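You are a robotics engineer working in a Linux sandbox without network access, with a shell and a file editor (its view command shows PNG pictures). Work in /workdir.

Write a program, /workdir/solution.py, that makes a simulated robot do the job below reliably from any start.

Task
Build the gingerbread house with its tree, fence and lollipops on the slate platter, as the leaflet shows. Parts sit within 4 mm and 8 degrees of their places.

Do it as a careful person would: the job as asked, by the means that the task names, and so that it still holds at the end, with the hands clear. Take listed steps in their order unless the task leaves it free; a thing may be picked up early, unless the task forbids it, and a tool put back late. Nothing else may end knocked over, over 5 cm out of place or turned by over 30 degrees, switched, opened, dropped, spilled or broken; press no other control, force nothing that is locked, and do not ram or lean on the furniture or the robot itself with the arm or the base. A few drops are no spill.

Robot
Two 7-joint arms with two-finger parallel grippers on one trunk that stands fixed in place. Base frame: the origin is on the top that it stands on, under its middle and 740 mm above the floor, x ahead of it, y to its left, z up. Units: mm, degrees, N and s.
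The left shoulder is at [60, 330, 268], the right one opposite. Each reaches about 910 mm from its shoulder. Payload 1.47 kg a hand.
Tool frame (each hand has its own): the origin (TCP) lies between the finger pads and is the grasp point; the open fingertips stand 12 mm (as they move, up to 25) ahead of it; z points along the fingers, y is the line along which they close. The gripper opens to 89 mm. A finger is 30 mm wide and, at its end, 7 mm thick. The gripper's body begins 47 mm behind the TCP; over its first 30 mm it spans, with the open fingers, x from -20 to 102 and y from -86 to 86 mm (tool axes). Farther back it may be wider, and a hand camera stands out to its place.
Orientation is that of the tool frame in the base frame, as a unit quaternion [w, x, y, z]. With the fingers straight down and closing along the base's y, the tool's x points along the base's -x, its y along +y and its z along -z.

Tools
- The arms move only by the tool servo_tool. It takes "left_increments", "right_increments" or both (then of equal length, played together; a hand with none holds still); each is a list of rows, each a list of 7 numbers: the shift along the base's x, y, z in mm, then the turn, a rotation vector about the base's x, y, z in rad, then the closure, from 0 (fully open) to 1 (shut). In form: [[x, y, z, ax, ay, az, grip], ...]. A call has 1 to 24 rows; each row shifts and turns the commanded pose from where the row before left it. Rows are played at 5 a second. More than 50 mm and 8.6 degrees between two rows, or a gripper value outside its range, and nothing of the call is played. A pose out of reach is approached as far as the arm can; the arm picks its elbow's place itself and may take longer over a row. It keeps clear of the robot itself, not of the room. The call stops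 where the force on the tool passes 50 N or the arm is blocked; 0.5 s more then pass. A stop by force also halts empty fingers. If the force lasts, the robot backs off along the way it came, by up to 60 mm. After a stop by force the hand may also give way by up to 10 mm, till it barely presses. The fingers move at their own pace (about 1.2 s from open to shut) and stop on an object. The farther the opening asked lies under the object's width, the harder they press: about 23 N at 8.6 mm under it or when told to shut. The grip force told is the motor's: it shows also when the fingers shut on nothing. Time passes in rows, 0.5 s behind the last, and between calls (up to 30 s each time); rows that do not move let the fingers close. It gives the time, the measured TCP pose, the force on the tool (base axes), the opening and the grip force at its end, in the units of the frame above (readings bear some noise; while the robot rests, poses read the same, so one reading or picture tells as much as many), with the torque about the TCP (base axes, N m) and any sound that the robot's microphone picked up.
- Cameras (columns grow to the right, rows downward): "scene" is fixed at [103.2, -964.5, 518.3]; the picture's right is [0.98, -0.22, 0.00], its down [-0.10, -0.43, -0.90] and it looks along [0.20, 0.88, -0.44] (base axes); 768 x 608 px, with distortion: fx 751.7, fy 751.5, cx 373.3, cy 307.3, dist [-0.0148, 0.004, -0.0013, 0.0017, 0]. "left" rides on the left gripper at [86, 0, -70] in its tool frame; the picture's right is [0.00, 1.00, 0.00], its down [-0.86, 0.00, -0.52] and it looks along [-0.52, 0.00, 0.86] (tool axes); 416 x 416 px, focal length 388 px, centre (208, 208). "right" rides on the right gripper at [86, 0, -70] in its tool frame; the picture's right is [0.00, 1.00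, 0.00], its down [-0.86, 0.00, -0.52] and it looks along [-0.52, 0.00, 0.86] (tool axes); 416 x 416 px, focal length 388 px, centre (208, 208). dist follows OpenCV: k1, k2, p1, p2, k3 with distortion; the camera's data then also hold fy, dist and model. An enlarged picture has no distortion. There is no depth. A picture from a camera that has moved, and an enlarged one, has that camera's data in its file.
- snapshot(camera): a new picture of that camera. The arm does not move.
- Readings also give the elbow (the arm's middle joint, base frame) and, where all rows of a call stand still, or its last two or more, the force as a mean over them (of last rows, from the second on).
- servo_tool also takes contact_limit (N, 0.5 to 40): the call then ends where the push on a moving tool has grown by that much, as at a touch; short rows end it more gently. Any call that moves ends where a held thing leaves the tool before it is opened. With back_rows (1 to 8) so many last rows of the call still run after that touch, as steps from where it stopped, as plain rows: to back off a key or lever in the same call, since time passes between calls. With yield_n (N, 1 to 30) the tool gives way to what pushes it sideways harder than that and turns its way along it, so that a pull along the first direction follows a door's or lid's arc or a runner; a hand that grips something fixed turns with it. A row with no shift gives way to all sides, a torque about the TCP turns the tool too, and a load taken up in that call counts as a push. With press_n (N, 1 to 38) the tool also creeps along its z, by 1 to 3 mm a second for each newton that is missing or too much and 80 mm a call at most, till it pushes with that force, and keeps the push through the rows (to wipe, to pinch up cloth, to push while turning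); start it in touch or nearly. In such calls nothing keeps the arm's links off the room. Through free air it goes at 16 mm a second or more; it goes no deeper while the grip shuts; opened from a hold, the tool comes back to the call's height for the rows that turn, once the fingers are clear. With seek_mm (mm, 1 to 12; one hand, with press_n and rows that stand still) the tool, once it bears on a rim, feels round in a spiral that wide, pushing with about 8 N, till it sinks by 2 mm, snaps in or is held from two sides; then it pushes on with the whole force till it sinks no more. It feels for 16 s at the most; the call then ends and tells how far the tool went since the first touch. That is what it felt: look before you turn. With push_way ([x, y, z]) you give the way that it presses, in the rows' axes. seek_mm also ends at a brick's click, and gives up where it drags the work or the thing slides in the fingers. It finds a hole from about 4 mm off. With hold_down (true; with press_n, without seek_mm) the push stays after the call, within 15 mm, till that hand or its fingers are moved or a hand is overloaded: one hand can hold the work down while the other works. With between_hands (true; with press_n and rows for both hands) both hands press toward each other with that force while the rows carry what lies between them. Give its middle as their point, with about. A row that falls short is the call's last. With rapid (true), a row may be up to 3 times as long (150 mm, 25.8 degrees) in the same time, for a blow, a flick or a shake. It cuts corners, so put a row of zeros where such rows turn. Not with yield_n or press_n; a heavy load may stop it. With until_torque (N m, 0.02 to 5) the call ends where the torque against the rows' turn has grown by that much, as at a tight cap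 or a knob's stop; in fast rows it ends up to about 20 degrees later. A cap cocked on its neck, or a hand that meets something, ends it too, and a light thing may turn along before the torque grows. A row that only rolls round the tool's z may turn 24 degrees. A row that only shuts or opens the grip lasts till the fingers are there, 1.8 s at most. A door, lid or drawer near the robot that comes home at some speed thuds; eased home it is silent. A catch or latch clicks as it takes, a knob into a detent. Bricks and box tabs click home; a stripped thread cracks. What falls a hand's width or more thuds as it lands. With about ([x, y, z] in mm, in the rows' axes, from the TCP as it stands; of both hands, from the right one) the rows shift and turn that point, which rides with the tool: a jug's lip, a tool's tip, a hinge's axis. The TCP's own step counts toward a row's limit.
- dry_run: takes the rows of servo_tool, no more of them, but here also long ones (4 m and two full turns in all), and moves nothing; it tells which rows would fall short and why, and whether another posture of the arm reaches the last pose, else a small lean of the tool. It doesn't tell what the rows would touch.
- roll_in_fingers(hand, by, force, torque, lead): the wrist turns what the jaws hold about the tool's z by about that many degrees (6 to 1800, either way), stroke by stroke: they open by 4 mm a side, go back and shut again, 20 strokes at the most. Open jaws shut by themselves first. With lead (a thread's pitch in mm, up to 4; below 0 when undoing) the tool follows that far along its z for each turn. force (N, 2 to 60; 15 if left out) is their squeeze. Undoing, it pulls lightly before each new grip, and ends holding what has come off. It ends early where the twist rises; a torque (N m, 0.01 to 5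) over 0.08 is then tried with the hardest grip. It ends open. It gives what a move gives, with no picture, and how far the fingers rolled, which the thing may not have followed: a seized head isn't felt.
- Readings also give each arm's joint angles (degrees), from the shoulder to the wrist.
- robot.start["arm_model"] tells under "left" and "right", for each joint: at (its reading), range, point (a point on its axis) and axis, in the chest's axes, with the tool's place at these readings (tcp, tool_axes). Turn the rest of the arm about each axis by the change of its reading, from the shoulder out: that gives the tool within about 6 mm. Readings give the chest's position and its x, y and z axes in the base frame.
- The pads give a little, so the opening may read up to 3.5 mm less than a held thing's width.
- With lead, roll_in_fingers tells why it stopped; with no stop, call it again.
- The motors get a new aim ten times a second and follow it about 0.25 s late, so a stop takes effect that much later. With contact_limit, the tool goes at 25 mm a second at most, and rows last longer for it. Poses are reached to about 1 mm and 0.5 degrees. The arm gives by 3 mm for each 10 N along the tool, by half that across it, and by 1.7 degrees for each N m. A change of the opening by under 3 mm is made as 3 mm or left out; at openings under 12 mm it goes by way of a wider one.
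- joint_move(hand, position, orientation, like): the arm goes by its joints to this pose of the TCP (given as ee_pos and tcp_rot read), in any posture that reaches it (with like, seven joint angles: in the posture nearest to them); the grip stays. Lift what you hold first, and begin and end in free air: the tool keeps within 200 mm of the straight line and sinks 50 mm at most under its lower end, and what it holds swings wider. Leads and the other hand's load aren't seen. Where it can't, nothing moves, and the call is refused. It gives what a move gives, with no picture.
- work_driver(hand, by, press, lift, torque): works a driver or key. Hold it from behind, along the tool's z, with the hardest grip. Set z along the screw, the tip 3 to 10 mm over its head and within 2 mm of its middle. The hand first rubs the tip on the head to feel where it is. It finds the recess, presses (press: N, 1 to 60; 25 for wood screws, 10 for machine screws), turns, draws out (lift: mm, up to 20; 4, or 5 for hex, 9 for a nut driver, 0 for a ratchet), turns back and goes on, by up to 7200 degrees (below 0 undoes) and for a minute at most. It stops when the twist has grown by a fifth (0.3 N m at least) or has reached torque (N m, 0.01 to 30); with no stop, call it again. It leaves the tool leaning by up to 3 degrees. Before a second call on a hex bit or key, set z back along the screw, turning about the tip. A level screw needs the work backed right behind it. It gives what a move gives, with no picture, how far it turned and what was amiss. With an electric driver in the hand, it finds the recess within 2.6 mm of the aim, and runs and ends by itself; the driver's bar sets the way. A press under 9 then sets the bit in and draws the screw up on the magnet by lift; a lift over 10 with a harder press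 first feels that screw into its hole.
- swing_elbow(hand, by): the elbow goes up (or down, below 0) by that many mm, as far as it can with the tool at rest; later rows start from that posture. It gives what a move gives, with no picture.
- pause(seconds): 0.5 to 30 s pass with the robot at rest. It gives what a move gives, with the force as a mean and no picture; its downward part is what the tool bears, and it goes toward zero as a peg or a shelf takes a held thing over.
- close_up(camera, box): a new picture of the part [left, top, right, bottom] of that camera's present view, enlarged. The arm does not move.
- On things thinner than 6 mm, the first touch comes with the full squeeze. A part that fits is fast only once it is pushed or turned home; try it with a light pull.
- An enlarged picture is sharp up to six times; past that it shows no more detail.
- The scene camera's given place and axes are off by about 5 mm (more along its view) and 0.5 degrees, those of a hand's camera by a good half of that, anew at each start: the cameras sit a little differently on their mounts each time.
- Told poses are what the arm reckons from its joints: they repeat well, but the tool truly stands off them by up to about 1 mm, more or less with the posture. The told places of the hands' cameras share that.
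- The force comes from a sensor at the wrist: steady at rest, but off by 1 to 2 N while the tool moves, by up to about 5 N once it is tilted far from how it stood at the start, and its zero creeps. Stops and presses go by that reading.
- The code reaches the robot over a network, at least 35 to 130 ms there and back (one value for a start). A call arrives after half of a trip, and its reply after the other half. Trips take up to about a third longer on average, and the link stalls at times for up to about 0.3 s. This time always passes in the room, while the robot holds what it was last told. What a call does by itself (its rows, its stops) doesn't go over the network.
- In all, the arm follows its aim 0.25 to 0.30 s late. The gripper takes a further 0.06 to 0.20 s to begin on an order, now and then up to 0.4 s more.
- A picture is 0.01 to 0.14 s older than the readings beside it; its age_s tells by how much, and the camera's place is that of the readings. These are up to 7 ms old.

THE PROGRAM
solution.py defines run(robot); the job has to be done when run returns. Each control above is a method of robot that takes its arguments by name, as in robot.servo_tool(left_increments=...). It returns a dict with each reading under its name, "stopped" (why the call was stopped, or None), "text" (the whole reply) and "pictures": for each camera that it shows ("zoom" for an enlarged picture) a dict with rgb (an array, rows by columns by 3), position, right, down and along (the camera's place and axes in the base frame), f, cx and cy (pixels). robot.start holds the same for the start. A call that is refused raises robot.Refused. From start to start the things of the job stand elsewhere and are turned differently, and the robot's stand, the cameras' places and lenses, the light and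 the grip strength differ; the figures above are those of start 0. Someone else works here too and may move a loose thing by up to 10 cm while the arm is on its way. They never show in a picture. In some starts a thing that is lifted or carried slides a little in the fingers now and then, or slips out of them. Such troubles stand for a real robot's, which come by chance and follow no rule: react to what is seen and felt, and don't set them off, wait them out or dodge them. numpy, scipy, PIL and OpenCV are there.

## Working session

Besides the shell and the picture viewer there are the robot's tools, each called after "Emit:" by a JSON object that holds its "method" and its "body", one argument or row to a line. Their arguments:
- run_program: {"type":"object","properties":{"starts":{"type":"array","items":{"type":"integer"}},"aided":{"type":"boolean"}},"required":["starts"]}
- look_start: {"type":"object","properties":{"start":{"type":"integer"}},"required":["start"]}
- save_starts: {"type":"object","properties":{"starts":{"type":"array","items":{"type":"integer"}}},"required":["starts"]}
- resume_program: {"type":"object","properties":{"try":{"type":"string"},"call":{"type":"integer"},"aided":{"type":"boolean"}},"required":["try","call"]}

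Start 0 reads:
time: 0.0
left_ee_pos: [460.4, -45.9, 262.2]
left_tcp_rot: [0.0, -0.001, 1.0, 0.0]
left_contact_force: [0.0, 0.0, 0.0]
left_ft_torque: [0.0, 0.0, 0.0]
left_width: 88.7
left_finger_force: 0.1
left_joint angles: [39.9, 14.4, 3.9, 93.3, -1.0, 72.4, -136.1]
left_elbow: [152.0, 248.0, 539.1]
right_ee_pos: [378.2, -519.3, 346.5]
right_tcp_rot: [0.0, 0.0, 1.0, 0.0]
right_contact_force: [0.0, 0.0, 0.0]
right_ft_torque: [0.0, 0.0, 0.0]
right_width: 88.7
right_finger_force: 0.0
right_joint angles: [-61.7, -23.5, 24.5, 118.1, 9.6, 83.5, 139.9]
right_elbow: [45.1, -255.0, 556.1]
chest position: [-0.1, 0.0, 267.8]
chest axes: [[1.0, 0.0004, 0.0], [-0.0004, 1.0, 0.0], [0.0, 0.0, 1.0]]
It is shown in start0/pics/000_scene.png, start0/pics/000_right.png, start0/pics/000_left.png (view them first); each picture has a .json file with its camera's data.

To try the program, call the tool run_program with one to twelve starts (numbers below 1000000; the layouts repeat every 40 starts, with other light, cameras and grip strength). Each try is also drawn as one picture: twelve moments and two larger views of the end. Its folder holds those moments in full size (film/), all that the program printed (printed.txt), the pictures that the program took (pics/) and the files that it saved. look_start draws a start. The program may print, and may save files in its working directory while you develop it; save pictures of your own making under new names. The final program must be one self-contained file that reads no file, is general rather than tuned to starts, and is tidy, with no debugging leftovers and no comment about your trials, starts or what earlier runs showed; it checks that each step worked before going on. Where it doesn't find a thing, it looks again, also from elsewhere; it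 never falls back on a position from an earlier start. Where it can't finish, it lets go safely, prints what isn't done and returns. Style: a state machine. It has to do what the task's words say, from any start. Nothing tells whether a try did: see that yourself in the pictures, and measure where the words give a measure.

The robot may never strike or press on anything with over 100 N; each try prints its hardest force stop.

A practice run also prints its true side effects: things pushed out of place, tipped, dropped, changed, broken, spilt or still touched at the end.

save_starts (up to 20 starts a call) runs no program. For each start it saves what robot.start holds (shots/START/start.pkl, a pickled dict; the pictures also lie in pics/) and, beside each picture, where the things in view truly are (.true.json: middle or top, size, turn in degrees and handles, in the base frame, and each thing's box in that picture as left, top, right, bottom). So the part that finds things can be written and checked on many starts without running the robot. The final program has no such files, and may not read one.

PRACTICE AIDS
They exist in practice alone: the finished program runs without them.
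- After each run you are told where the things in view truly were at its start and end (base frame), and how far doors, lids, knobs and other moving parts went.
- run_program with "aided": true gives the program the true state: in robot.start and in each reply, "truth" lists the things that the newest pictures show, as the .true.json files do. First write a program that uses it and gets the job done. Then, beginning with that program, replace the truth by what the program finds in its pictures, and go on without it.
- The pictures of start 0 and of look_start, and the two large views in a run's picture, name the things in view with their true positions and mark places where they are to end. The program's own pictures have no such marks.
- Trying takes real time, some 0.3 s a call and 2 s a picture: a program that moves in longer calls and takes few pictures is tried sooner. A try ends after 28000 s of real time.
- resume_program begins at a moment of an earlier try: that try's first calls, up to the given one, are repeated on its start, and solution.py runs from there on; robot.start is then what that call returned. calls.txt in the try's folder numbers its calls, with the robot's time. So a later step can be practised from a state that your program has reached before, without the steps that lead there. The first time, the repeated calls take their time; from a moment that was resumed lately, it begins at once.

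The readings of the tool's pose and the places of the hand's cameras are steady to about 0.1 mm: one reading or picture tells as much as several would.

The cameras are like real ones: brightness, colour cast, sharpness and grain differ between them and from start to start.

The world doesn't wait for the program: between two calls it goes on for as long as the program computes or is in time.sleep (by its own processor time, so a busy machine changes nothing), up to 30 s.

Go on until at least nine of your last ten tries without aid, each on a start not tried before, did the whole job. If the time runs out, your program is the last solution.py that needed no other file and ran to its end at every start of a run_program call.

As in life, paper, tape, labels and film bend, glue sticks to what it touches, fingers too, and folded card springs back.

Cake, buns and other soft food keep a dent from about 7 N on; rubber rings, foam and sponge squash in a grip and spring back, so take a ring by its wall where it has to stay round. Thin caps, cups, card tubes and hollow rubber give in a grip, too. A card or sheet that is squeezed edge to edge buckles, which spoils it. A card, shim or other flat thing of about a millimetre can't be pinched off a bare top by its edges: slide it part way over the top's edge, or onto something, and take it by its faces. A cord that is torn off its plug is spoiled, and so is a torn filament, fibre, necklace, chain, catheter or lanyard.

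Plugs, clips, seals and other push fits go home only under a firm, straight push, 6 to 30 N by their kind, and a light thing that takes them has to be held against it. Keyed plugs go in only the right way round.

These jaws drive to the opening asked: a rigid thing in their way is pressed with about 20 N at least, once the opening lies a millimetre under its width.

```bash
cd /workdir; ls -laR . | head -50; cat start0/pics/*.json; nproc; free -g; python3 -V
```

```text
.:
total 16
drwxr-xr-x  4 agent agent 4096 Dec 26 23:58 .
drwxr-xr-x 22 root  root  4096 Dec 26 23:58 ..
drwxr-xr-x  2 agent agent 4096 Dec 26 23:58 pics
drwxr-xr-x  3 agent agent 4096 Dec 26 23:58 start0

./pics:
total 8
drwxr-xr-x 2 agent agent 4096 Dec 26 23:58 .
drwxr-xr-x 4 agent agent 4096 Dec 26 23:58 ..

./start0:
total 12
drwxr-xr-x 3 agent agent 4096 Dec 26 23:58 .
drwxr-xr-x 4 agent agent 4096 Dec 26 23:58 ..
drwxr-xr-x 2 agent agent 4096 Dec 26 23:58 pics

./start0/pics:
total 1064
drwxr-xr-x 2 agent agent   4096 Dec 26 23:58 .
drwxr-xr-x 3 agent agent   4096 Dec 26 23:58 ..
-rw-r--r-- 1 agent agent    191 Jan  1  1970 000_left.json
-rw-r--r-- 1 agent agent 255180 Jan  1  1970 000_left.png
-rw-r--r-- 1 agent agent    195 Jan  1  1970 000_right.json
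-rw-r--r-- 1 agent agent 186523 Jan  1  1970 000_right.png
-rw-r--r-- 1 agent agent    273 Jan  1  1970 000_scene.json
-rw-r--r-- 1 agent agent 620783 Jan  1  1970 000_scene.png
{"position": [373.2, -45.5, 332.1], "right": [0.0002, 1.0, -0.0003], "down": [0.8552, -0.0, 0.5182], "along": [0.5182, -0.0004, -0.8552], "f": 388.0, "cx": 208.0, "cy": 208.0, "age_s": 0.026}{"position": [291.8, -519.3, 416.7], "right": [0.0004, 1.0, -0.0004], "down": [0.8551, -0.0002, 0.5184], "along": [0.5184, -0.0006, -0.8551], "f": 388.0, "cx": 208.0, "cy": 208.0, "age_s": 0.039}{"position": [103.2, -964.5, 518.3], "right": [0.9762, -0.217, 0.0], "down": [-0.0951, -0.4276, -0.8989], "along": [0.1951, 0.8775, -0.4381], "f": 751.7, "cx": 373.3, "cy": 307.3, "fy": 751.5, "dist": [-0.0148, 0.004, -0.0013, 0.0017, 0], "model": "radial", "age_s": 0.068}2
               total        used        free      shared  buff/cache   available
Mem:               3           0           3           0           0           3
Swap:              0           0           0
Python 3.13.15
```

View /workdir/start0/pics/000_scene.png

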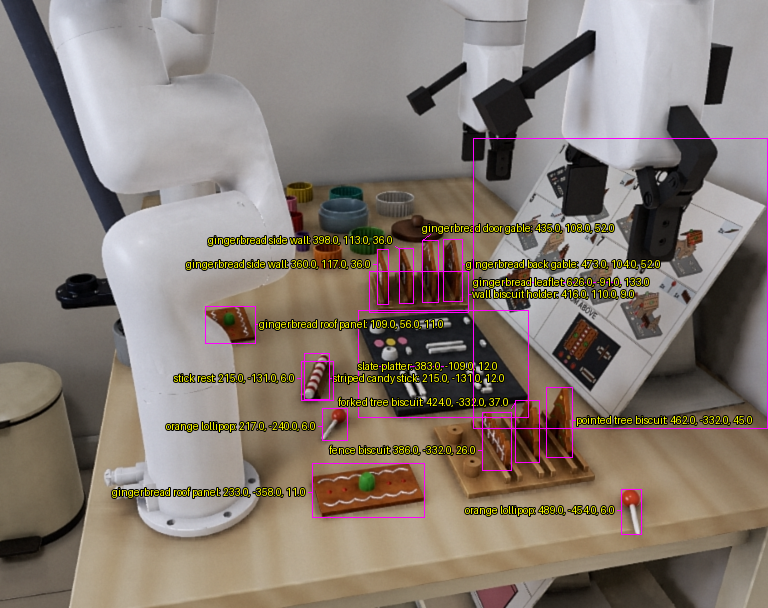

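View /workdir/start0/pics/000_right.png

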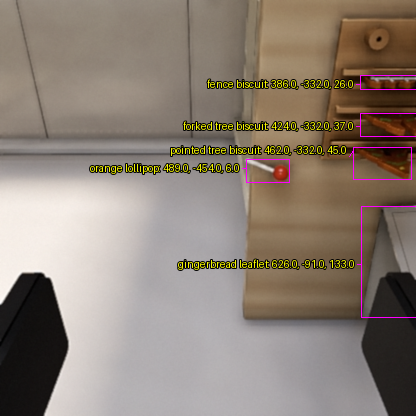

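View /workdir/start0/pics/000_left.png

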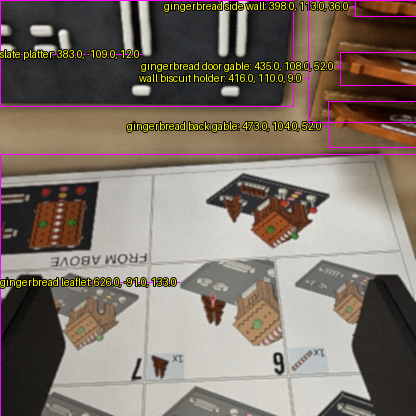

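Emit:
{"method": "save_starts", "body": {
  "starts": [0,1,2,3,4,5,6,7,8,9,10,11,12,13,14,15,16,17,18,19]
}}

```text
shots/0: start.pkl, pics/000_scene.true.json, pics/000_right.true.json, pics/000_left.true.json
shots/1: start.pkl, pics/000_scene.true.json, pics/000_right.true.json, pics/000_left.true.json
shots/2: start.pkl, pics/000_scene.true.json, pics/000_right.true.json, pics/000_left.true.json
shots/3: start.pkl, pics/000_scene.true.json, pics/000_right.true.json, pics/000_left.true.json
shots/4: start.pkl, pics/000_scene.true.json, pics/000_right.true.json, pics/000_left.true.json
shots/5: start.pkl, pics/000_scene.true.json, pics/000_right.true.json, pics/000_left.true.json
shots/6: start.pkl, pics/000_scene.true.json, pics/000_right.true.json, pics/000_left.true.json
shots/7: start.pkl, pics/000_scene.true.json, pics/000_right.true.json, pics/000_left.true.json
shots/8: start.pkl, pics/000_scene.true.json, pics/000_right.true.json, pics/000_left.true.json
shots/9: start.pkl, pics/000_scene.true.json, pics/000_right.true.json, pics/000_left.true.json
shots/10: start.pkl, pics/000_scene.true.json, pics/000_right.true.json, pics/000_left.true.json
shots/11: start.pkl, pics/000_scene.true.json, pics/000_right.true.json, pics/000_left.true.json
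shots/12: start.pkl, pics/000_scene.true.json, pics/000_right.true.json, pics/000_left.true.json
shots/13: start.pkl, pics/000_scene.true.json, pics/000_right.true.json, pics/000_left.true.json
shots/14: start.pkl, pics/000_scene.true.json, pics/000_right.true.json, pics/000_left.true.json
shots/15: start.pkl, pics/000_scene.true.json, pics/000_right.true.json, pics/000_left.true.json
shots/16: start.pkl, pics/000_scene.true.json, pics/000_right.true.json, pics/000_left.true.json
shots/17: start.pkl, pics/000_scene.true.json, pics/000_right.true.json, pics/000_left.true.json
shots/18: start.pkl, pics/000_scene.true.json, pics/000_right.true.json, pics/000_left.true.json
shots/19: start.pkl, pics/000_scene.true.json, pics/000_right.true.json, pics/000_left.true.json
```

Emit:
{"method": "look_start", "body": {
  "start": 1
}}

```text
time: 0.0
left_ee_pos: [462.9, -5.2, 334.3]
left_tcp_rot: [0.0, 0.0, 1.0, 0.0]
left_contact_force: [0.0, 0.0, 0.0]
left_ft_torque: [0.0, 0.0, 0.0]
left_width: 88.8
left_finger_force: 0.0
left_joint angles: [25.2, 9.5, 16.3, 88.3, -2.7, 82.6, -138.3]
left_elbow: [143.0, 275.1, 549.0]
right_ee_pos: [318.2, -451.3, 246.0]
right_tcp_rot: [0.001, 0.0, 1.0, 0.0]
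right_contact_force: [0.0, 0.0, 0.0]
right_ft_torque: [0.0, 0.0, 0.0]
right_width: 88.8
right_finger_force: 0.1
right_joint angles: [-58.2, -43.2, 26.3, 146.5, 18.5, 74.4, 136.5]
right_elbow: [-8.1, -176.1, 514.1]
chest position: [0.1, 0.1, 268.0]
chest axes: [[1.0, 0.0, 0.0], [0.0, 1.0, 0.0], [0.0, 0.0, 1.0]]
pictures: runs/002_start1/pics/000_scene.png, runs/002_start1/pics/000_right.png, runs/002_start1/pics/000_left.png
```

```bash
cd /workdir; ls shots/0 shots/0/pics; cat shots/0/pics/000_scene.true.json; echo; cat shots/0/pics/000_left.true.json; python3 -c "
import pickle
s=pickle.load(open('shots/0/start.pkl','rb'))
for k,v in s.items():
    if k=='pictures':
        for c,p in v.items(): print(c,{a:(b if a!='rgb' else b.shape) for a,b in p.items()})
    else: print(k,v)
"
```

```text
shots/0:
pics
start.pkl

shots/0/pics:
000_left.json
000_left.png
000_left.true.json
000_right.json
000_right.png
000_right.true.json
000_scene.json
000_scene.png
000_scene.true.json
{"time_s": 0.0, "things": [{"name": "slate platter", "centre": [383.0, -109.0, 12.0], "size": [250.0, 170.0, 24.0], "yaw": -90.0, "tilt": 0, "foot_top_z": [0.0, 24.0], "box": [358, 310, 528, 417]}, {"name": "gingerbread side wall", "centre": [360.0, 117.0, 36.0], "size": [100.0, 6.0, 56.0], "yaw": -96.0, "tilt": 0, "foot_top_z": [8.0, 64.0], "box": [377, 249, 388, 304]}, {"name": "gingerbread side wall", "centre": [398.0, 113.0, 36.0], "size": [100.0, 6.0, 56.0], "yaw": -96.0, "tilt": 0, "foot_top_z": [8.0, 64.0], "box": [399, 248, 413, 303]}, {"name": "gingerbread door gable", "centre": [435.0, 108.0, 52.0], "size": [118.0, 6.0, 87.0], "yaw": -96.0, "tilt": 0, "foot_top_z": [8.0, 95.0], "box": [422, 240, 438, 302]}, {"name": "gingerbread back gable", "centre": [473.0, 104.0, 52.0], "size": [118.0, 6.0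, 87.0], "yaw": -96.0, "tilt": 0, "foot_top_z": [8.0, 95.0], "box": [443, 239, 462, 301]}, {"name": "gingerbread roof panel", "centre": [109.0, 56.0, 11.0], "size": [59.0, 108.0, 21.0], "yaw": -175.0, "tilt": 0, "foot_top_z": [0.0, 21.0], "box": [205, 306, 255, 343]}, {"name": "gingerbread roof panel", "centre": [233.0, -358.0, 11.0], "size": [59.0, 108.0, 21.0], "yaw": 91.0, "tilt": 0, "foot_top_z": [0.0, 21.0], "box": [312, 463, 424, 517]}, {"name": "striped candy stick", "centre": [215.0, -131.0, 12.0], "size": [12.0, 100.0, 12.0], "yaw": -21.0, "tilt": 0, "foot_top_z": [6.0, 18.0], "box": [304, 353, 329, 399]}, {"name": "forked tree biscuit", "centre": [424.0, -332.0, 37.0], "size": [56.0, 6.0, 58.0], "yaw": -90.0, "tilt": 0, "foot_top_z": [8.0, 66.0], "box": [515, 400, 539, 462]}, {"name": "pointed tree biscuit", "centre": [462.0, -332.0, 45.0], "size": [56.0, 6.0, 74.0], "yaw": -90.0, "tilt": 0, "foot_top_z": [8.0, 82.0], "box": [546, 387, 572, 457]}, {"name": "fence biscuit", "centre": [386.0, -332.0, 26.0], "size": [70.0, 6.0, 35.0], "yaw": -90.0, "tilt": 0, "foot_top_z": [8.0, 43.0], "box": [482, 412, 511, 470]}, {"name": "orange lollipop", "centre": [489.0, -454.0, 6.0], "size": [19.0, 19.0, 52.0], "yaw": 160.0, "tilt": 78, "foot_top_z": [-10.0, 22.0], "box": [621, 489, 641, 534]}, {"name": "orange lollipop", "centre": [217.0, -240.0, 6.0], "size": [19.0, 19.0, 52.0], "yaw": 144.0, "tilt": 80, "foot_top_z": [-9.0, 22.0], "box": [322, 408, 347, 440]}, {"name": "gingerbread leaflet", "centre": [626.0, -91.0, 133.0], "size": [420.0, 193.0, 265.0], "yaw": -86.0, "tilt": 0, "foot_top_z": [0.0, 265.0], "box": [473, 138, 767, 428]}, {"name": "wall biscuit holder", "centre": [416.0, 110.0, 9.0], "size": [124.0, 145.0, 17.0], "yaw": -96.0, "tilt": 0, "foot_top_z": [0.0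, 17.0], "box": [369, 271, 468, 312]}, {"name": "stick rest", "centre": [215.0, -131.0, 6.0], "size": [80.0, 26.0, 12.0], "yaw": -111.0, "tilt": 0, "foot_top_z": [0.0, 12.0], "box": [301, 361, 333, 400]}]}
{"time_s": 0.0, "things": [{"name": "slate platter", "centre": [383.0, -109.0, 12.0], "size": [250.0, 170.0, 24.0], "yaw": -90.0, "tilt": 0, "foot_top_z": [0.0, 24.0], "box": [0, 0, 293, 106]}, {"name": "gingerbread side wall", "centre": [360.0, 117.0, 36.0], "size": [100.0, 6.0, 56.0], "yaw": -96.0, "tilt": 0, "foot_top_z": [8.0, 64.0]}, {"name": "gingerbread side wall", "centre": [398.0, 113.0, 36.0], "size": [100.0, 6.0, 56.0], "yaw": -96.0, "tilt": 0, "foot_top_z": [8.0, 64.0], "box": [355, 0, 416, 16]}, {"name": "gingerbread door gable", "centre": [435.0, 108.0, 52.0], "size": [118.0, 6.0, 87.0], "yaw": -96.0, "tilt": 0, "foot_top_z": [8.0, 95.0], "box": [340, 52, 416, 85]}, {"name": "gingerbread back gable", "centre": [473.0, 104.0, 52.0], "size": [118.0, 6.0, 87.0], "yaw": -96.0, "tilt": 0, "foot_top_z": [8.0, 95.0], "box": [328, 101, 416, 147]}, {"name": "gingerbread roof panel", "centre": [109.0, 56.0, 11.0], "size": [59.0, 108.0, 21.0], "yaw": -175.0, "tilt": 0, "foot_top_z": [0.0, 21.0]}, {"name": "gingerbread roof panel", "centre": [233.0, -358.0, 11.0], "size": [59.0, 108.0, 21.0], "yaw": 91.0, "tilt": 0, "foot_top_z": [0.0, 21.0]}, {"name": "striped candy stick", "centre": [215.0, -131.0, 12.0], "size": [12.0, 100.0, 12.0], "yaw": -21.0, "tilt": 0, "foot_top_z": [6.0, 18.0]}, {"name": "forked tree biscuit", "centre": [424.0, -332.0, 37.0], "size": [56.0, 6.0, 58.0], "yaw": -90.0, "tilt": 0, "foot_top_z": [8.0, 66.0]}, {"name": "pointed tree biscuit", "centre": [462.0, -332.0, 45.0], "size": [56.0, 6.0, 74.0], "yaw": -90.0, "tilt": 0, "foot_top_z": [8.0, 82.0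]}, {"name": "fence biscuit", "centre": [386.0, -332.0, 26.0], "size": [70.0, 6.0, 35.0], "yaw": -90.0, "tilt": 0, "foot_top_z": [8.0, 43.0]}, {"name": "orange lollipop", "centre": [489.0, -454.0, 6.0], "size": [19.0, 19.0, 52.0], "yaw": 160.0, "tilt": 78, "foot_top_z": [-10.0, 22.0]}, {"name": "orange lollipop", "centre": [217.0, -240.0, 6.0], "size": [19.0, 19.0, 52.0], "yaw": 144.0, "tilt": 80, "foot_top_z": [-9.0, 22.0]}, {"name": "gingerbread leaflet", "centre": [626.0, -91.0, 133.0], "size": [420.0, 193.0, 265.0], "yaw": -86.0, "tilt": 0, "foot_top_z": [0.0, 265.0], "box": [0, 154, 416, 416]}, {"name": "wall biscuit holder", "centre": [416.0, 110.0, 9.0], "size": [124.0, 145.0, 17.0], "yaw": -96.0, "tilt": 0, "foot_top_z": [0.0, 17.0], "box": [308, 0, 416, 122]}, {"name": "stick rest", "centre": [215.0, -131.0, 6.0], "size": [80.0, 26.0, 12.0], "yaw": -111.0, "tilt": 0, "foot_top_z": [0.0, 12.0]}]}stopped None
text time: 0.0
left_ee_pos: [460.4, -45.9, 262.2]
left_tcp_rot: [0.0, -0.001, 1.0, 0.0]
left_contact_force: [0.0, 0.0, 0.0]
left_ft_torque: [0.0, 0.0, 0.0]
left_width: 88.7
left_finger_force: 0.1
left_joint angles: [39.9, 14.4, 3.9, 93.3, -1.0, 72.4, -136.1]
left_elbow: [152.0, 248.0, 539.1]
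right_ee_pos: [378.2, -519.3, 346.5]
right_tcp_rot: [0.0, 0.0, 1.0, 0.0]
right_contact_force: [0.0, 0.0, 0.0]
right_ft_torque: [0.0, 0.0, 0.0]
right_width: 88.7
right_finger_force: 0.0
right_joint angles: [-61.7, -23.5, 24.5, 118.1, 9.6, 83.5, 139.9]
right_elbow: [45.1, -255.0, 556.1]
chest position: [-0.1, 0.0, 267.8]
chest axes: [[1.0, 0.0004, 0.0], [-0.0004, 1.0, 0.0], [0.0, 0.0, 1.0]]
time 0.0
left_ee_pos [460.4, -45.9, 262.2]
left_tcp_rot [0.0, -0.001, 1.0, 0.0]
left_contact_force [0.0, 0.0, 0.0]
left_ft_torque [0.0, 0.0, 0.0]
left_width 88.7
left_finger_force 0.1
left_joint angles [39.9, 14.4, 3.9, 93.3, -1.0, 72.4, -136.1]
left_elbow [152.0, 248.0, 539.1]
right_ee_pos [378.2, -519.3, 346.5]
right_tcp_rot [0.0, 0.0, 1.0, 0.0]
right_contact_force [0.0, 0.0, 0.0]
right_ft_torque [0.0, 0.0, 0.0]
right_width 88.7
right_finger_force 0.0
right_joint angles [-61.7, -23.5, 24.5, 118.1, 9.6, 83.5, 139.9]
right_elbow [45.1, -255.0, 556.1]
chest position [-0.1, 0.0, 267.8]
chest axes [[1.0, 0.0004, 0.0], [-0.0004, 1.0, 0.0], [0.0, 0.0, 1.0]]
scene {'position': array([ 103.2, -964.5,  518.3]), 'right': array([ 0.9762, -0.217 ,  0.    ]), 'down': array([-0.0951, -0.4276, -0.8989]), 'along': array([ 0.1951,  0.8775, -0.4381]), 'f': 751.7, 'cx': 373.3, 'cy': 307.3, 'fy': 751.5, 'dist': array([-0.0148,  0.004 , -0.0013,  0.0017,  0.    ]), 'model': 'radial', 'age_s': 0.068, 'rgb': (608, 768, 3)}
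right {'position': array([ 291.8, -519.3,  416.7]), 'right': array([ 4.e-04,  1.e+00, -4.e-04]), 'down': array([ 8.551e-01, -2.000e-04,  5.184e-01]), 'along': array([ 5.184e-01, -6.000e-04, -8.551e-01]), 'f': 388.0, 'cx': 208.0, 'cy': 208.0, 'age_s': 0.039, 'rgb': (416, 416, 3)}
left {'position': array([373.2, -45.5, 332.1]), 'right': array([ 2.e-04,  1.e+00, -3.e-04]), 'down': array([ 0.8552, -0.    ,  0.5182]), 'along': array([ 5.182e-01, -4.000e-04, -8.552e-01]), 'f': 388.0, 'cx': 208.0, 'cy': 208.0, 'age_s': 0.026, 'rgb': (416, 416, 3)}
arm_model {'left': {'at': [39.86, 14.39, 3.87, 93.27, -1.02, 72.38, -136.06], 'range': [[-175.0, 175.0], [-116.0, 118.0], [-175.0, 175.0], [-3.0, 181.0], [-175.0, 175.0], [-95.0, 178.0], [-175.0, 175.0]], 'point': [[60.0, 330.0, 0.0], [60.0, 330.0, 0.0], [115.9, 283.3, 283.8], [152.6, 248.1, 270.8], [405.6, 6.4, 240.9], [405.6, 6.4, 240.9], [460.4, -46.3, 143.9]], 'axis': [[0.0, 0.0, -1.0], [0.6408, 0.7677, 0.0], [-0.1908, 0.1593, -0.9686], [0.6896, 0.724, -0.0168], [-0.6866, 0.661, 0.3029], [0.6936, 0.7204, 0.0002], [0.0, -0.0003, 1.0]], 'slides': [False, False, False, False, False, False, False], 'tcp': [460.4, -46.2, -5.9], 'tool_axes': [[-1.0, -0.0005, 0.0], [-0.0005, 1.0, 0.0003], [0.0, 0.0003, -1.0]]}, 'right': {'at': [-61.74, -23.47, 24.55, 118.1, 9.59, 83.54, 139.9], 'range': [[-175.0, 175.0], [-116.0, 118.0], [-175.0, 175.0], [-3.0, 181.0], [-175.0, 175.0], [-95.0, 178.0], [-175.0, 175.0]], 'point': [[60.0, -330.0, 0.0], [60.0, -330.0, 0.0], [4.7, -227.2, 268.8], [44.7, -255.5, 287.8], [319.9, -470.3, 325.2], [319.9, -470.3, 325.2], [378.1, -519.3, 228.2]], 'axis': [[0.0, 0.0, 1.0], [0.8808, 0.4735, 0.0], [-0.1886, 0.3509, 0.9172], [0.6207, 0.7663, -0.1655], [0.7601, -0.64, -0.1125], [0.6441, 0.765, 0.0001], [0.0001, 0.0, -1.0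]], 'slides': [False, False, False, False, False, False, False], 'tcp': [378.1, -519.3, 78.4], 'tool_axes': [[-1.0, 0.0, -0.0001], [0.0, 1.0, 0.0], [0.0001, 0.0, -1.0]]}}
```

View /workdir/runs/002_start1/pics/000_scene.png

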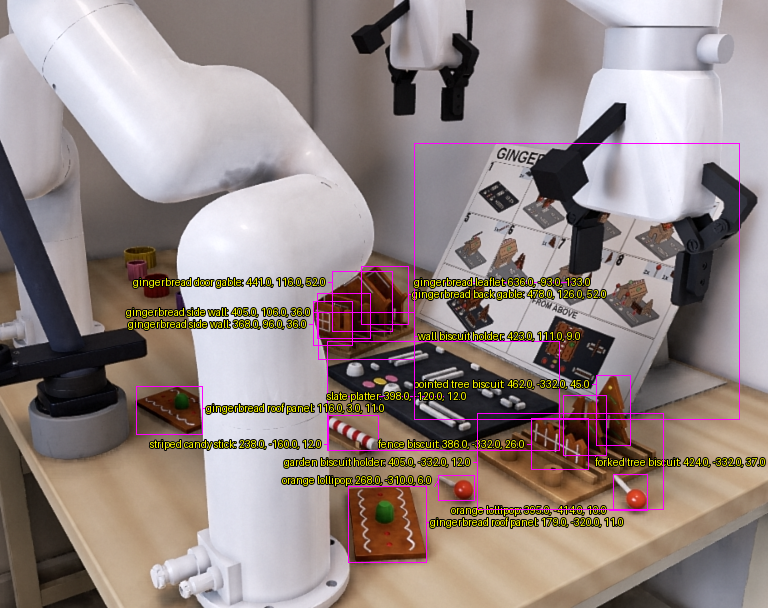

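Emit:
{"method": "save_starts", "body": {
  "starts": [20,21,22,23,24,25,26,27,28,29]
}}

```text
shots/20: start.pkl, pics/000_scene.true.json, pics/000_right.true.json, pics/000_left.true.json
shots/21: start.pkl, pics/000_scene.true.json, pics/000_right.true.json, pics/000_left.true.json
shots/22: start.pkl, pics/000_scene.true.json, pics/000_right.true.json, pics/000_left.true.json
shots/23: start.pkl, pics/000_scene.true.json, pics/000_right.true.json, pics/000_left.true.json
shots/24: start.pkl, pics/000_scene.true.json, pics/000_right.true.json, pics/000_left.true.json
shots/25: start.pkl, pics/000_scene.true.json, pics/000_right.true.json, pics/000_left.true.json
shots/26: start.pkl, pics/000_scene.true.json, pics/000_right.true.json, pics/000_left.true.json
shots/27: start.pkl, pics/000_scene.true.json, pics/000_right.true.json, pics/000_left.true.json
shots/28: start.pkl, pics/000_scene.true.json, pics/000_right.true.json, pics/000_left.true.json
shots/29: start.pkl, pics/000_scene.true.json, pics/000_right.true.json, pics/000_left.true.json
```

```bash
cd /workdir; mkdir -p dev; cat > dev/lay.py <<'E'
import json,pickle,numpy as np
from collections import defaultdict
D=defaultdict(list)
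for s in range(30):
    seen={}
    for c in ['scene','left','right']:
        t=json.load(open(f'shots/{s}/pics/000_{c}.true.json'))['things']
        for x in t:
            seen[(x['name'],tuple(x['centre']))]=x
    for (n,c),x in seen.items(): D[n].append((s,x['centre'],x['size'],x['yaw'],x['tilt']))
for n,l in D.items():
    print(n,len(l))
    if n in('gingerbread side wall',): l=l[:20]
    for r in l: print('   ',*r)
for s in range(30):
    st=pickle.load(open(f'shots/{s}/start.pkl','rb'))
    p=st['pictures']['scene']
    print(s,st['left_ee_pos'],st['right_ee_pos'],p['position'],p['along'],p['f'],st['chest position'])
E
python3 dev/lay.py > dev/lay.txt; grep -v '^ ' dev/lay.txt; grep -A30 -E '^(slate|gingerbread leaflet|wall bis|garden)' dev/lay.txt
```

```text
slate platter 30
gingerbread side wall 60
gingerbread door gable 30
gingerbread back gable 30
gingerbread roof panel 57
striped candy stick 29
forked tree biscuit 30
pointed tree biscuit 30
fence biscuit 30
orange lollipop 60
gingerbread leaflet 23
wall biscuit holder 29
stick rest 4
garden biscuit holder 22
green biscuit cutter 6
orange biscuit cutter 7
wooden lid 1
0 [460.4, -45.9, 262.2] [378.2, -519.3, 346.5] [ 103.2 -964.5  518.3] [ 0.1951  0.8775 -0.4381] 751.7 [-0.1, 0.0, 267.8]
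1 [462.9, -5.2, 334.3] [318.2, -451.3, 246.0] [-189.2 -827.2  411.2] [ 0.537   0.7843 -0.3108] 805.7 [0.1, 0.1, 268.0]
2 [450.3, 107.5, 258.3] [436.6, -307.4, 277.6] [  51.6  -97.5 1002.1] [ 0.1571  0.0039 -0.9876] 597.6 [0.0, 0.0, 268.0]
3 [457.5, -71.3, 257.8] [352.1, -424.0, 323.2] [-13.5 -16.5 979.5] [ 0.3666 -0.0738 -0.9274] 821.2 [0.1, -0.1, 267.9]
4 [462.6, 10.2, 247.5] [362.9, -379.7, 334.1] [ -22.9 -886.9  416.6] [ 0.3006  0.8872 -0.3501] 756.6 [-0.1, 0.0, 267.9]
5 [390.1, -34.1, 295.8] [418.9, -484.3, 300.3] [ 162.3 -965.8  415.1] [ 0.0968  0.9314 -0.3507] 678.6 [-0.0, 0.2, 268.0]
6 [457.9, -66.4, 216.2] [395.0, -504.8, 284.7] [-102.5 -918.5  469.9] [ 0.3536  0.8557 -0.3778] 602.1 [0.2, 0.0, 268.0]
7 [383.7, -77.2, 333.4] [363.2, -514.7, 320.1] [ -35.8 -907.3  465.2] [ 0.3547  0.8421 -0.4063] 749.5 [-0.1, 0.2, 267.9]
8 [570.2, 22.0, 240.4] [455.1, -451.6, 243.8] [ -102.6 -1292.7   371.3] [ 0.27    0.9464 -0.1773] 821.2 [0.1, 0.1, 268.1]
9 [462.3, 1.6, 264.6] [400.7, -388.1, 314.1] [  95.3 -138.8 1038. ] [ 0.1933  0.0221 -0.9809] 430.6 [0.1, 0.0, 267.9]
10 [498.5, -33.7, 282.8] [375.1, -519.5, 330.2] [ -200.3 -1381.5   621.3] [ 0.3289  0.8577 -0.3951] 821.2 [-0.0, 0.2, 268.1]
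11 [487.5, 47.0, 216.1] [398.8, -334.1, 309.8] [153.4 647.4 602.1] [ 0.2257 -0.7732 -0.5927] 821.2 [-0.1, 0.1, 268.0]
12 [462.5, -15.7, 317.9] [186.3, -709.9, 346.4] [ -411.5 -1380.9   430.3] [ 0.5302  0.8195 -0.2176] 821.2 [0.2, 0.0, 268.1]
13 [462.3, 2.9, 275.2] [391.8, -507.3, 291.1] [ -246.6 -1234.3   528.9] [ 0.4273  0.8529 -0.3001] 821.2 [-0.0, 0.1, 268.0]
14 [455.3, -80.0, 268.6] [336.0, -512.6, 346.8] [   -4.1 -1088.5   382.3] [ 0.2873  0.8982 -0.3327] 658.9 [0.1, -0.0, 267.9]
15 [462.5, -5.3, 272.6] [218.1, -698.4, 346.3] [ -490.7 -1747.    556. ] [ 0.405   0.8886 -0.2155] 821.2 [0.0, -0.2, 268.0]
16 [462.5, -15.2, 344.8] [414.9, -521.8, 276.6] [ 38.4 -66.  997.7] [ 0.2913 -0.073  -0.9539] 760.7 [0.0, 0.1, 268.1]
17 [497.0, -46.4, 216.9] [437.2, -446.2, 290.6] [ -63.  -887.5  403.5] [ 0.3977  0.8606 -0.3181] 695.3 [0.0, -0.0, 268.0]
18 [462.0, -27.1, 255.3] [68.0, -730.3, 300.1] [ -138.  -1501.1   447. ] [ 0.2918  0.9221 -0.254 ] 821.2 [-0.2, -0.0, 268.1]
19 [463.5, -9.8, 296.0] [407.3, -334.3, 306.1] [  26.7 -152.7 1016.5] [ 0.1997  0.0787 -0.9767] 566.5 [0.0, -0.1, 268.1]
20 [462.6, 23.6, 249.1] [446.0, -459.7, 280.6] [ 119.  -914.3  439.6] [ 0.2928  0.8847 -0.3628] 821.2 [0.0, -0.0, 268.0]
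21 [459.3, -59.7, 254.6] [348.3, -507.6, 346.3] [   28.4 -1128.1   428.5] [ 0.2298  0.9086 -0.3487] 609.9 [-0.1, -0.1, 268.1]
22 [384.2, -75.5, 323.7] [358.6, -530.0, 265.0] [ -253.1 -1430.4   371.9] [ 0.4502  0.8728 -0.1885] 821.2 [-0.0, -0.0, 268.1]
23 [462.0, -22.3, 308.2] [186.7, -709.8, 322.3] [ -198.8 -1451.8   534.3] [ 0.3719  0.8707 -0.3218] 821.2 [-0.1, 0.1, 267.9]
24 [381.6, 88.1, 292.3] [381.9, -261.3, 314.9] [-132.   -93.5 1045.4] [ 0.3408  0.0289 -0.9397] 735.7 [0.0, 0.0, 268.0]
25 [454.5, 88.2, 250.3] [450.6, -418.3, 331.0] [  -5.9   52.6 1042.1] [ 0.2994 -0.1558 -0.9413] 610.1 [-0.2, 0.0, 268.0]
26 [461.5, 40.0, 264.8] [423.3, -327.3, 276.5] [107.4 -64.6 970.9] [ 0.1922  0.0153 -0.9812] 821.2 [0.1, 0.1, 267.8]
27 [462.7, 1.3, 340.5] [462.4, -457.3, 255.1] [  83.8 -952.5  458.8] [ 0.2028  0.9103 -0.3609] 696.3 [0.0, -0.0, 268.0]
28 [458.6, -63.8, 217.4] [186.4, -709.9, 256.7] [ -400.9 -1318.3   476.9] [ 0.577   0.7725 -0.2653] 821.2 [-0.0, -0.1, 267.9]
29 [532.2, 39.9, 289.1] [449.5, -432.9, 301.3] [ -338.7 -1546.7   614.4] [ 0.3826  0.8803 -0.2804] 821.2 [0.0, 0.1, 268.1]
slate platter 30
    0 [383.0, -109.0, 12.0] [250.0, 170.0, 24.0] -90.0 0
    1 [398.0, -120.0, 12.0] [250.0, 170.0, 24.0] -90.0 0
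    2 [310.0, -47.0, 12.0] [250.0, 170.0, 24.0] -91.0 0
    3 [404.0, -117.0, 12.0] [250.0, 170.0, 24.0] -99.0 0
    4 [370.0, -110.0, 12.0] [250.0, 170.0, 24.0] -90.0 0
    5 [372.0, -116.0, 12.0] [250.0, 170.0, 24.0] -95.0 0
    6 [368.0, -122.0, 12.0] [250.0, 170.0, 24.0] -88.0 0
    7 [393.0, -111.0, 12.0] [250.0, 170.0, 24.0] -94.0 0
    8 [336.0, -62.0, 12.0] [250.0, 170.0, 24.0] -101.0 0
    9 [311.0, -57.0, 12.0] [250.0, 170.0, 24.0] -90.0 0
    10 [415.0, -314.0, 12.0] [250.0, 170.0, 24.0] -96.0 0
    11 [329.0, -47.0, 12.0] [250.0, 170.0, 24.0] -91.0 0
    12 [370.0, -310.0, 12.0] [250.0, 170.0, 24.0] -90.0 0
    13 [370.0, -110.0, 12.0] [250.0, 170.0, 24.0] -90.0 0
    14 [402.0, -317.0, 12.0] [250.0, 170.0, 24.0] -88.0 0
    15 [369.0, -112.0, 12.0] [250.0, 170.0, 24.0] -93.0 0
    16 [362.0, -122.0, 12.0] [250.0, 170.0, 24.0] -93.0 0
    17 [367.0, -115.0, 12.0] [250.0, 170.0, 24.0] -89.0 0
    18 [379.0, -294.0, 12.0] [250.0, 170.0, 24.0] -93.0 0
    19 [341.0, -68.0, 12.0] [250.0, 170.0, 24.0] -96.0 0
    20 [370.0, -110.0, 12.0] [250.0, 170.0, 24.0] -90.0 0
    21 [393.0, -308.0, 12.0] [250.0, 170.0, 24.0] -85.0 0
    22 [361.0, -311.0, 12.0] [250.0, 170.0, 24.0] -89.0 0
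    23 [377.0, -299.0, 12.0] [250.0, 170.0, 24.0] -88.0 0
    24 [398.0, -47.0, 12.0] [250.0, 170.0, 24.0] -88.0 0
    25 [310.0, -41.0, 12.0] [250.0, 170.0, 24.0] -90.0 0
    26 [313.0, -60.0, 12.0] [250.0, 170.0, 24.0] -89.0 0
    27 [407.0, -112.0, 12.0] [250.0, 170.0, 24.0] -89.0 0
    28 [373.0, -305.0, 12.0] [250.0, 170.0, 24.0] -81.0 0
    29 [341.0, -68.0, 12.0] [250.0, 170.0, 24.0] -84.0 0
--
gingerbread leaflet 23
    0 [626.0, -91.0, 133.0] [420.0, 193.0, 265.0] -86.0 0
    1 [636.0, -93.0, 133.0] [420.0, 193.0, 265.0] -92.0 0
    2 [580.0, 20.0, 133.0] [420.0, 193.0, 265.0] -92.0 0
    3 [626.0, -97.0, 133.0] [420.0, 193.0, 265.0] -89.0 0
    4 [628.0, -65.0, 133.0] [420.0, 193.0, 265.0] -90.0 0
    6 [644.0, -147.0, 133.0] [420.0, 193.0, 265.0] -91.0 0
    7 [619.0, -144.0, 133.0] [420.0, 193.0, 265.0] -87.0 0
    8 [559.0, -51.0, 133.0] [420.0, 193.0, 265.0] -89.0 0
    9 [594.0, -41.0, 133.0] [420.0, 193.0, 265.0] -88.0 0
    11 [560.0, 17.0, 133.0] [420.0, 193.0, 265.0] -94.0 0
    13 [595.0, -103.0, 133.0] [420.0, 193.0, 265.0] -91.0 0
    14 [620.0, -278.0, 133.0] [420.0, 193.0, 265.0] -87.0 0
    15 [593.0, -34.0, 133.0] [420.0, 193.0, 265.0] -92.0 0
    16 [610.0, -89.0, 133.0] [420.0, 193.0, 265.0] -94.0 0
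    17 [643.0, -202.0, 133.0] [420.0, 193.0, 265.0] -89.0 0
    19 [575.0, 56.0, 133.0] [420.0, 193.0, 265.0] -94.0 0
    20 [650.0, -117.0, 133.0] [420.0, 193.0, 265.0] -90.0 0
    24 [601.0, -30.0, 133.0] [420.0, 193.0, 265.0] -90.0 0
    25 [555.0, -6.0, 133.0] [420.0, 193.0, 265.0] -89.0 0
    26 [587.0, -96.0, 133.0] [420.0, 193.0, 265.0] -89.0 0
    27 [630.0, -46.0, 133.0] [420.0, 193.0, 265.0] -87.0 0
    28 [623.0, -263.0, 133.0] [420.0, 193.0, 265.0] -96.0 0
    29 [593.0, -50.0, 133.0] [420.0, 193.0, 265.0] -91.0 0
wall biscuit holder 29
    0 [416.0, 110.0, 9.0] [124.0, 145.0, 17.0] -96.0 0
    1 [423.0, 111.0, 9.0] [124.0, 145.0, 17.0] -75.0 0
    2 [341.0, 198.0, 9.0] [124.0, 145.0, 17.0] -90.0 0
    3 [414.0, 140.0, 9.0] [124.0, 145.0, 17.0] -89.0 0
    4 [386.0, 131.0, 9.0] [124.0, 145.0, 17.0] -105.0 0
    5 [397.0, 109.0, 9.0] [124.0, 145.0, 17.0] -100.0 0
    6 [422.0, 124.0, 9.0] [124.0, 145.0, 17.0] -121.0 0
    8 [356.0, 174.0, 9.0] [124.0, 145.0, 17.0] -79.0 0
    9 [400.0, 151.0, 9.0] [124.0, 145.0, 17.0] -93.0 0
    10 [440.0, -74.0, 9.0] [124.0, 145.0, 17.0] -89.0 0
    11 [328.0, 180.0, 9.0] [124.0, 145.0, 17.0] -89.0 0
    12 [392.0, -54.0, 9.0] [124.0, 145.0, 17.0] -92.0 0
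    13 [395.0, 106.0, 9.0] [124.0, 145.0, 17.0] -88.0 0
    14 [400.0, -60.0, 9.0] [124.0, 145.0, 17.0] -86.0 0
    15 [382.0, 146.0, 9.0] [124.0, 145.0, 17.0] -71.0 0
    16 [388.0, 108.0, 9.0] [124.0, 145.0, 17.0] -78.0 0
    17 [394.0, 131.0, 9.0] [124.0, 145.0, 17.0] -90.0 0
    18 [389.0, -44.0, 9.0] [124.0, 145.0, 17.0] -92.0 0
    19 [375.0, 168.0, 9.0] [124.0, 145.0, 17.0] -90.0 0
    20 [395.0, 112.0, 9.0] [124.0, 145.0, 17.0] -95.0 0
    21 [450.0, -64.0, 9.0] [124.0, 145.0, 17.0] -102.0 0
    22 [351.0, -64.0, 9.0] [124.0, 145.0, 17.0] -84.0 0
    23 [404.0, -73.0, 9.0] [124.0, 145.0, 17.0] -70.0 0
    24 [389.0, 193.0, 9.0] [124.0, 145.0, 17.0] -93.0 0
    25 [336.0, 195.0, 9.0] [124.0, 145.0, 17.0] -83.0 0
    26 [340.0, 176.0, 9.0] [124.0, 145.0, 17.0] -93.0 0
    27 [383.0, 139.0, 9.0] [124.0, 145.0, 17.0] -89.0 0
    28 [350.0, -64.0, 9.0] [124.0, 145.0, 17.0] -104.0 0
    29 [336.0, 156.0, 9.0] [124.0, 145.0, 17.0] -94.0 0
stick rest 4
--
garden biscuit holder 22
    1 [405.0, -332.0, 12.0] [124.0, 145.0, 23.0] -90.0 0
    2 [327.0, -285.0, 12.0] [124.0, 145.0, 23.0] -94.0 0
    3 [365.0, -377.0, 12.0] [124.0, 145.0, 23.0] -83.0 0
    4 [405.0, -332.0, 12.0] [124.0, 145.0, 23.0] -90.0 0
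    5 [405.0, -332.0, 12.0] [124.0, 145.0, 23.0] -90.0 0
    6 [374.0, -357.0, 12.0] [124.0, 145.0, 23.0] -106.0 0
    7 [387.0, -327.0, 12.0] [124.0, 145.0, 23.0] -87.0 0
    8 [355.0, -282.0, 12.0] [124.0, 145.0, 23.0] -90.0 0
    9 [321.0, -298.0, 12.0] [124.0, 145.0, 23.0] -100.0 0
    10 [434.0, -533.0, 12.0] [124.0, 145.0, 23.0] -93.0 0
    11 [436.0, -297.0, 12.0] [124.0, 145.0, 23.0] -94.0 0
    13 [397.0, -350.0, 12.0] [124.0, 145.0, 23.0] -94.0 0
    16 [403.0, -346.0, 12.0] [124.0, 145.0, 23.0] -84.0 0
    17 [379.0, -328.0, 12.0] [124.0, 145.0, 23.0] -91.0 0
    19 [427.0, -297.0, 12.0] [124.0, 145.0, 23.0] -105.0 0
    20 [408.0, -318.0, 12.0] [124.0, 145.0, 23.0] -92.0 0
    22 [401.0, -517.0, 12.0] [124.0, 145.0, 23.0] -89.0 0
    24 [392.0, -273.0, 12.0] [124.0, 145.0, 23.0] -96.0 0
    25 [384.0, -307.0, 12.0] [124.0, 145.0, 23.0] -89.0 0
    26 [363.0, -284.0, 12.0] [124.0, 145.0, 23.0] -87.0 0
    27 [369.0, -378.0, 12.0] [124.0, 145.0, 23.0] -92.0 0
    29 [360.0, -296.0, 12.0] [124.0, 145.0, 23.0] -91.0 0
green biscuit cutter 6
    10 [380.0, 130.0, 16.0] [67.0, 66.0, 32.0] 25.0 0
    12 [380.0, 130.0, 16.0] [67.0, 66.0, 32.0] 25.0 0
    18 [380.0, 130.0, 16.0] [67.0, 66.0, 32.0] 25.0 0
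    21 [380.0, 130.0, 16.0] [67.0, 66.0, 32.0] 25.0 0
    23 [380.0, 130.0, 16.0] [67.0, 66.0, 32.0] 25.0 0
    28 [380.0, 130.0, 16.0] [67.0, 66.0, 32.0] 25.0 0
orange biscuit cutter 7
```

```bash
cd /workdir; cat > dev/mont.py <<'E'
import sys,cv2,numpy as np
def mont(files,out,cols,scale=1.0):
    ims=[cv2.imread(f) for f in files]
    h=max(i.shape[0] for i in ims); w=max(i.shape[1] for i in ims)
    rows=(len(ims)+cols-1)//cols
    M=np.zeros((rows*h,cols*w,3),np.uint8)
    for k,i in enumerate(ims):
        M[(k//cols)*h:(k//cols)*h+i.shape[0],(k%cols)*w:(k%cols)*w+i.shape[1]]=i
    if scale!=1: M=cv2.resize(M,None,fx=scale,fy=scale,interpolation=cv2.INTER_AREA if scale<1 else cv2.INTER_CUBIC)
    cv2.imwrite(out,M)
if __name__=='__main__':
    mont(sys.argv[4:],sys.argv[1],int(sys.argv[2]),float(sys.argv[3]))
E
python3 dev/mont.py dev/m1.png 3 0.75 shots/{2,3,4,5,6,7,8,9,10}/pics/000_scene.png
```

```text
(no output)
```

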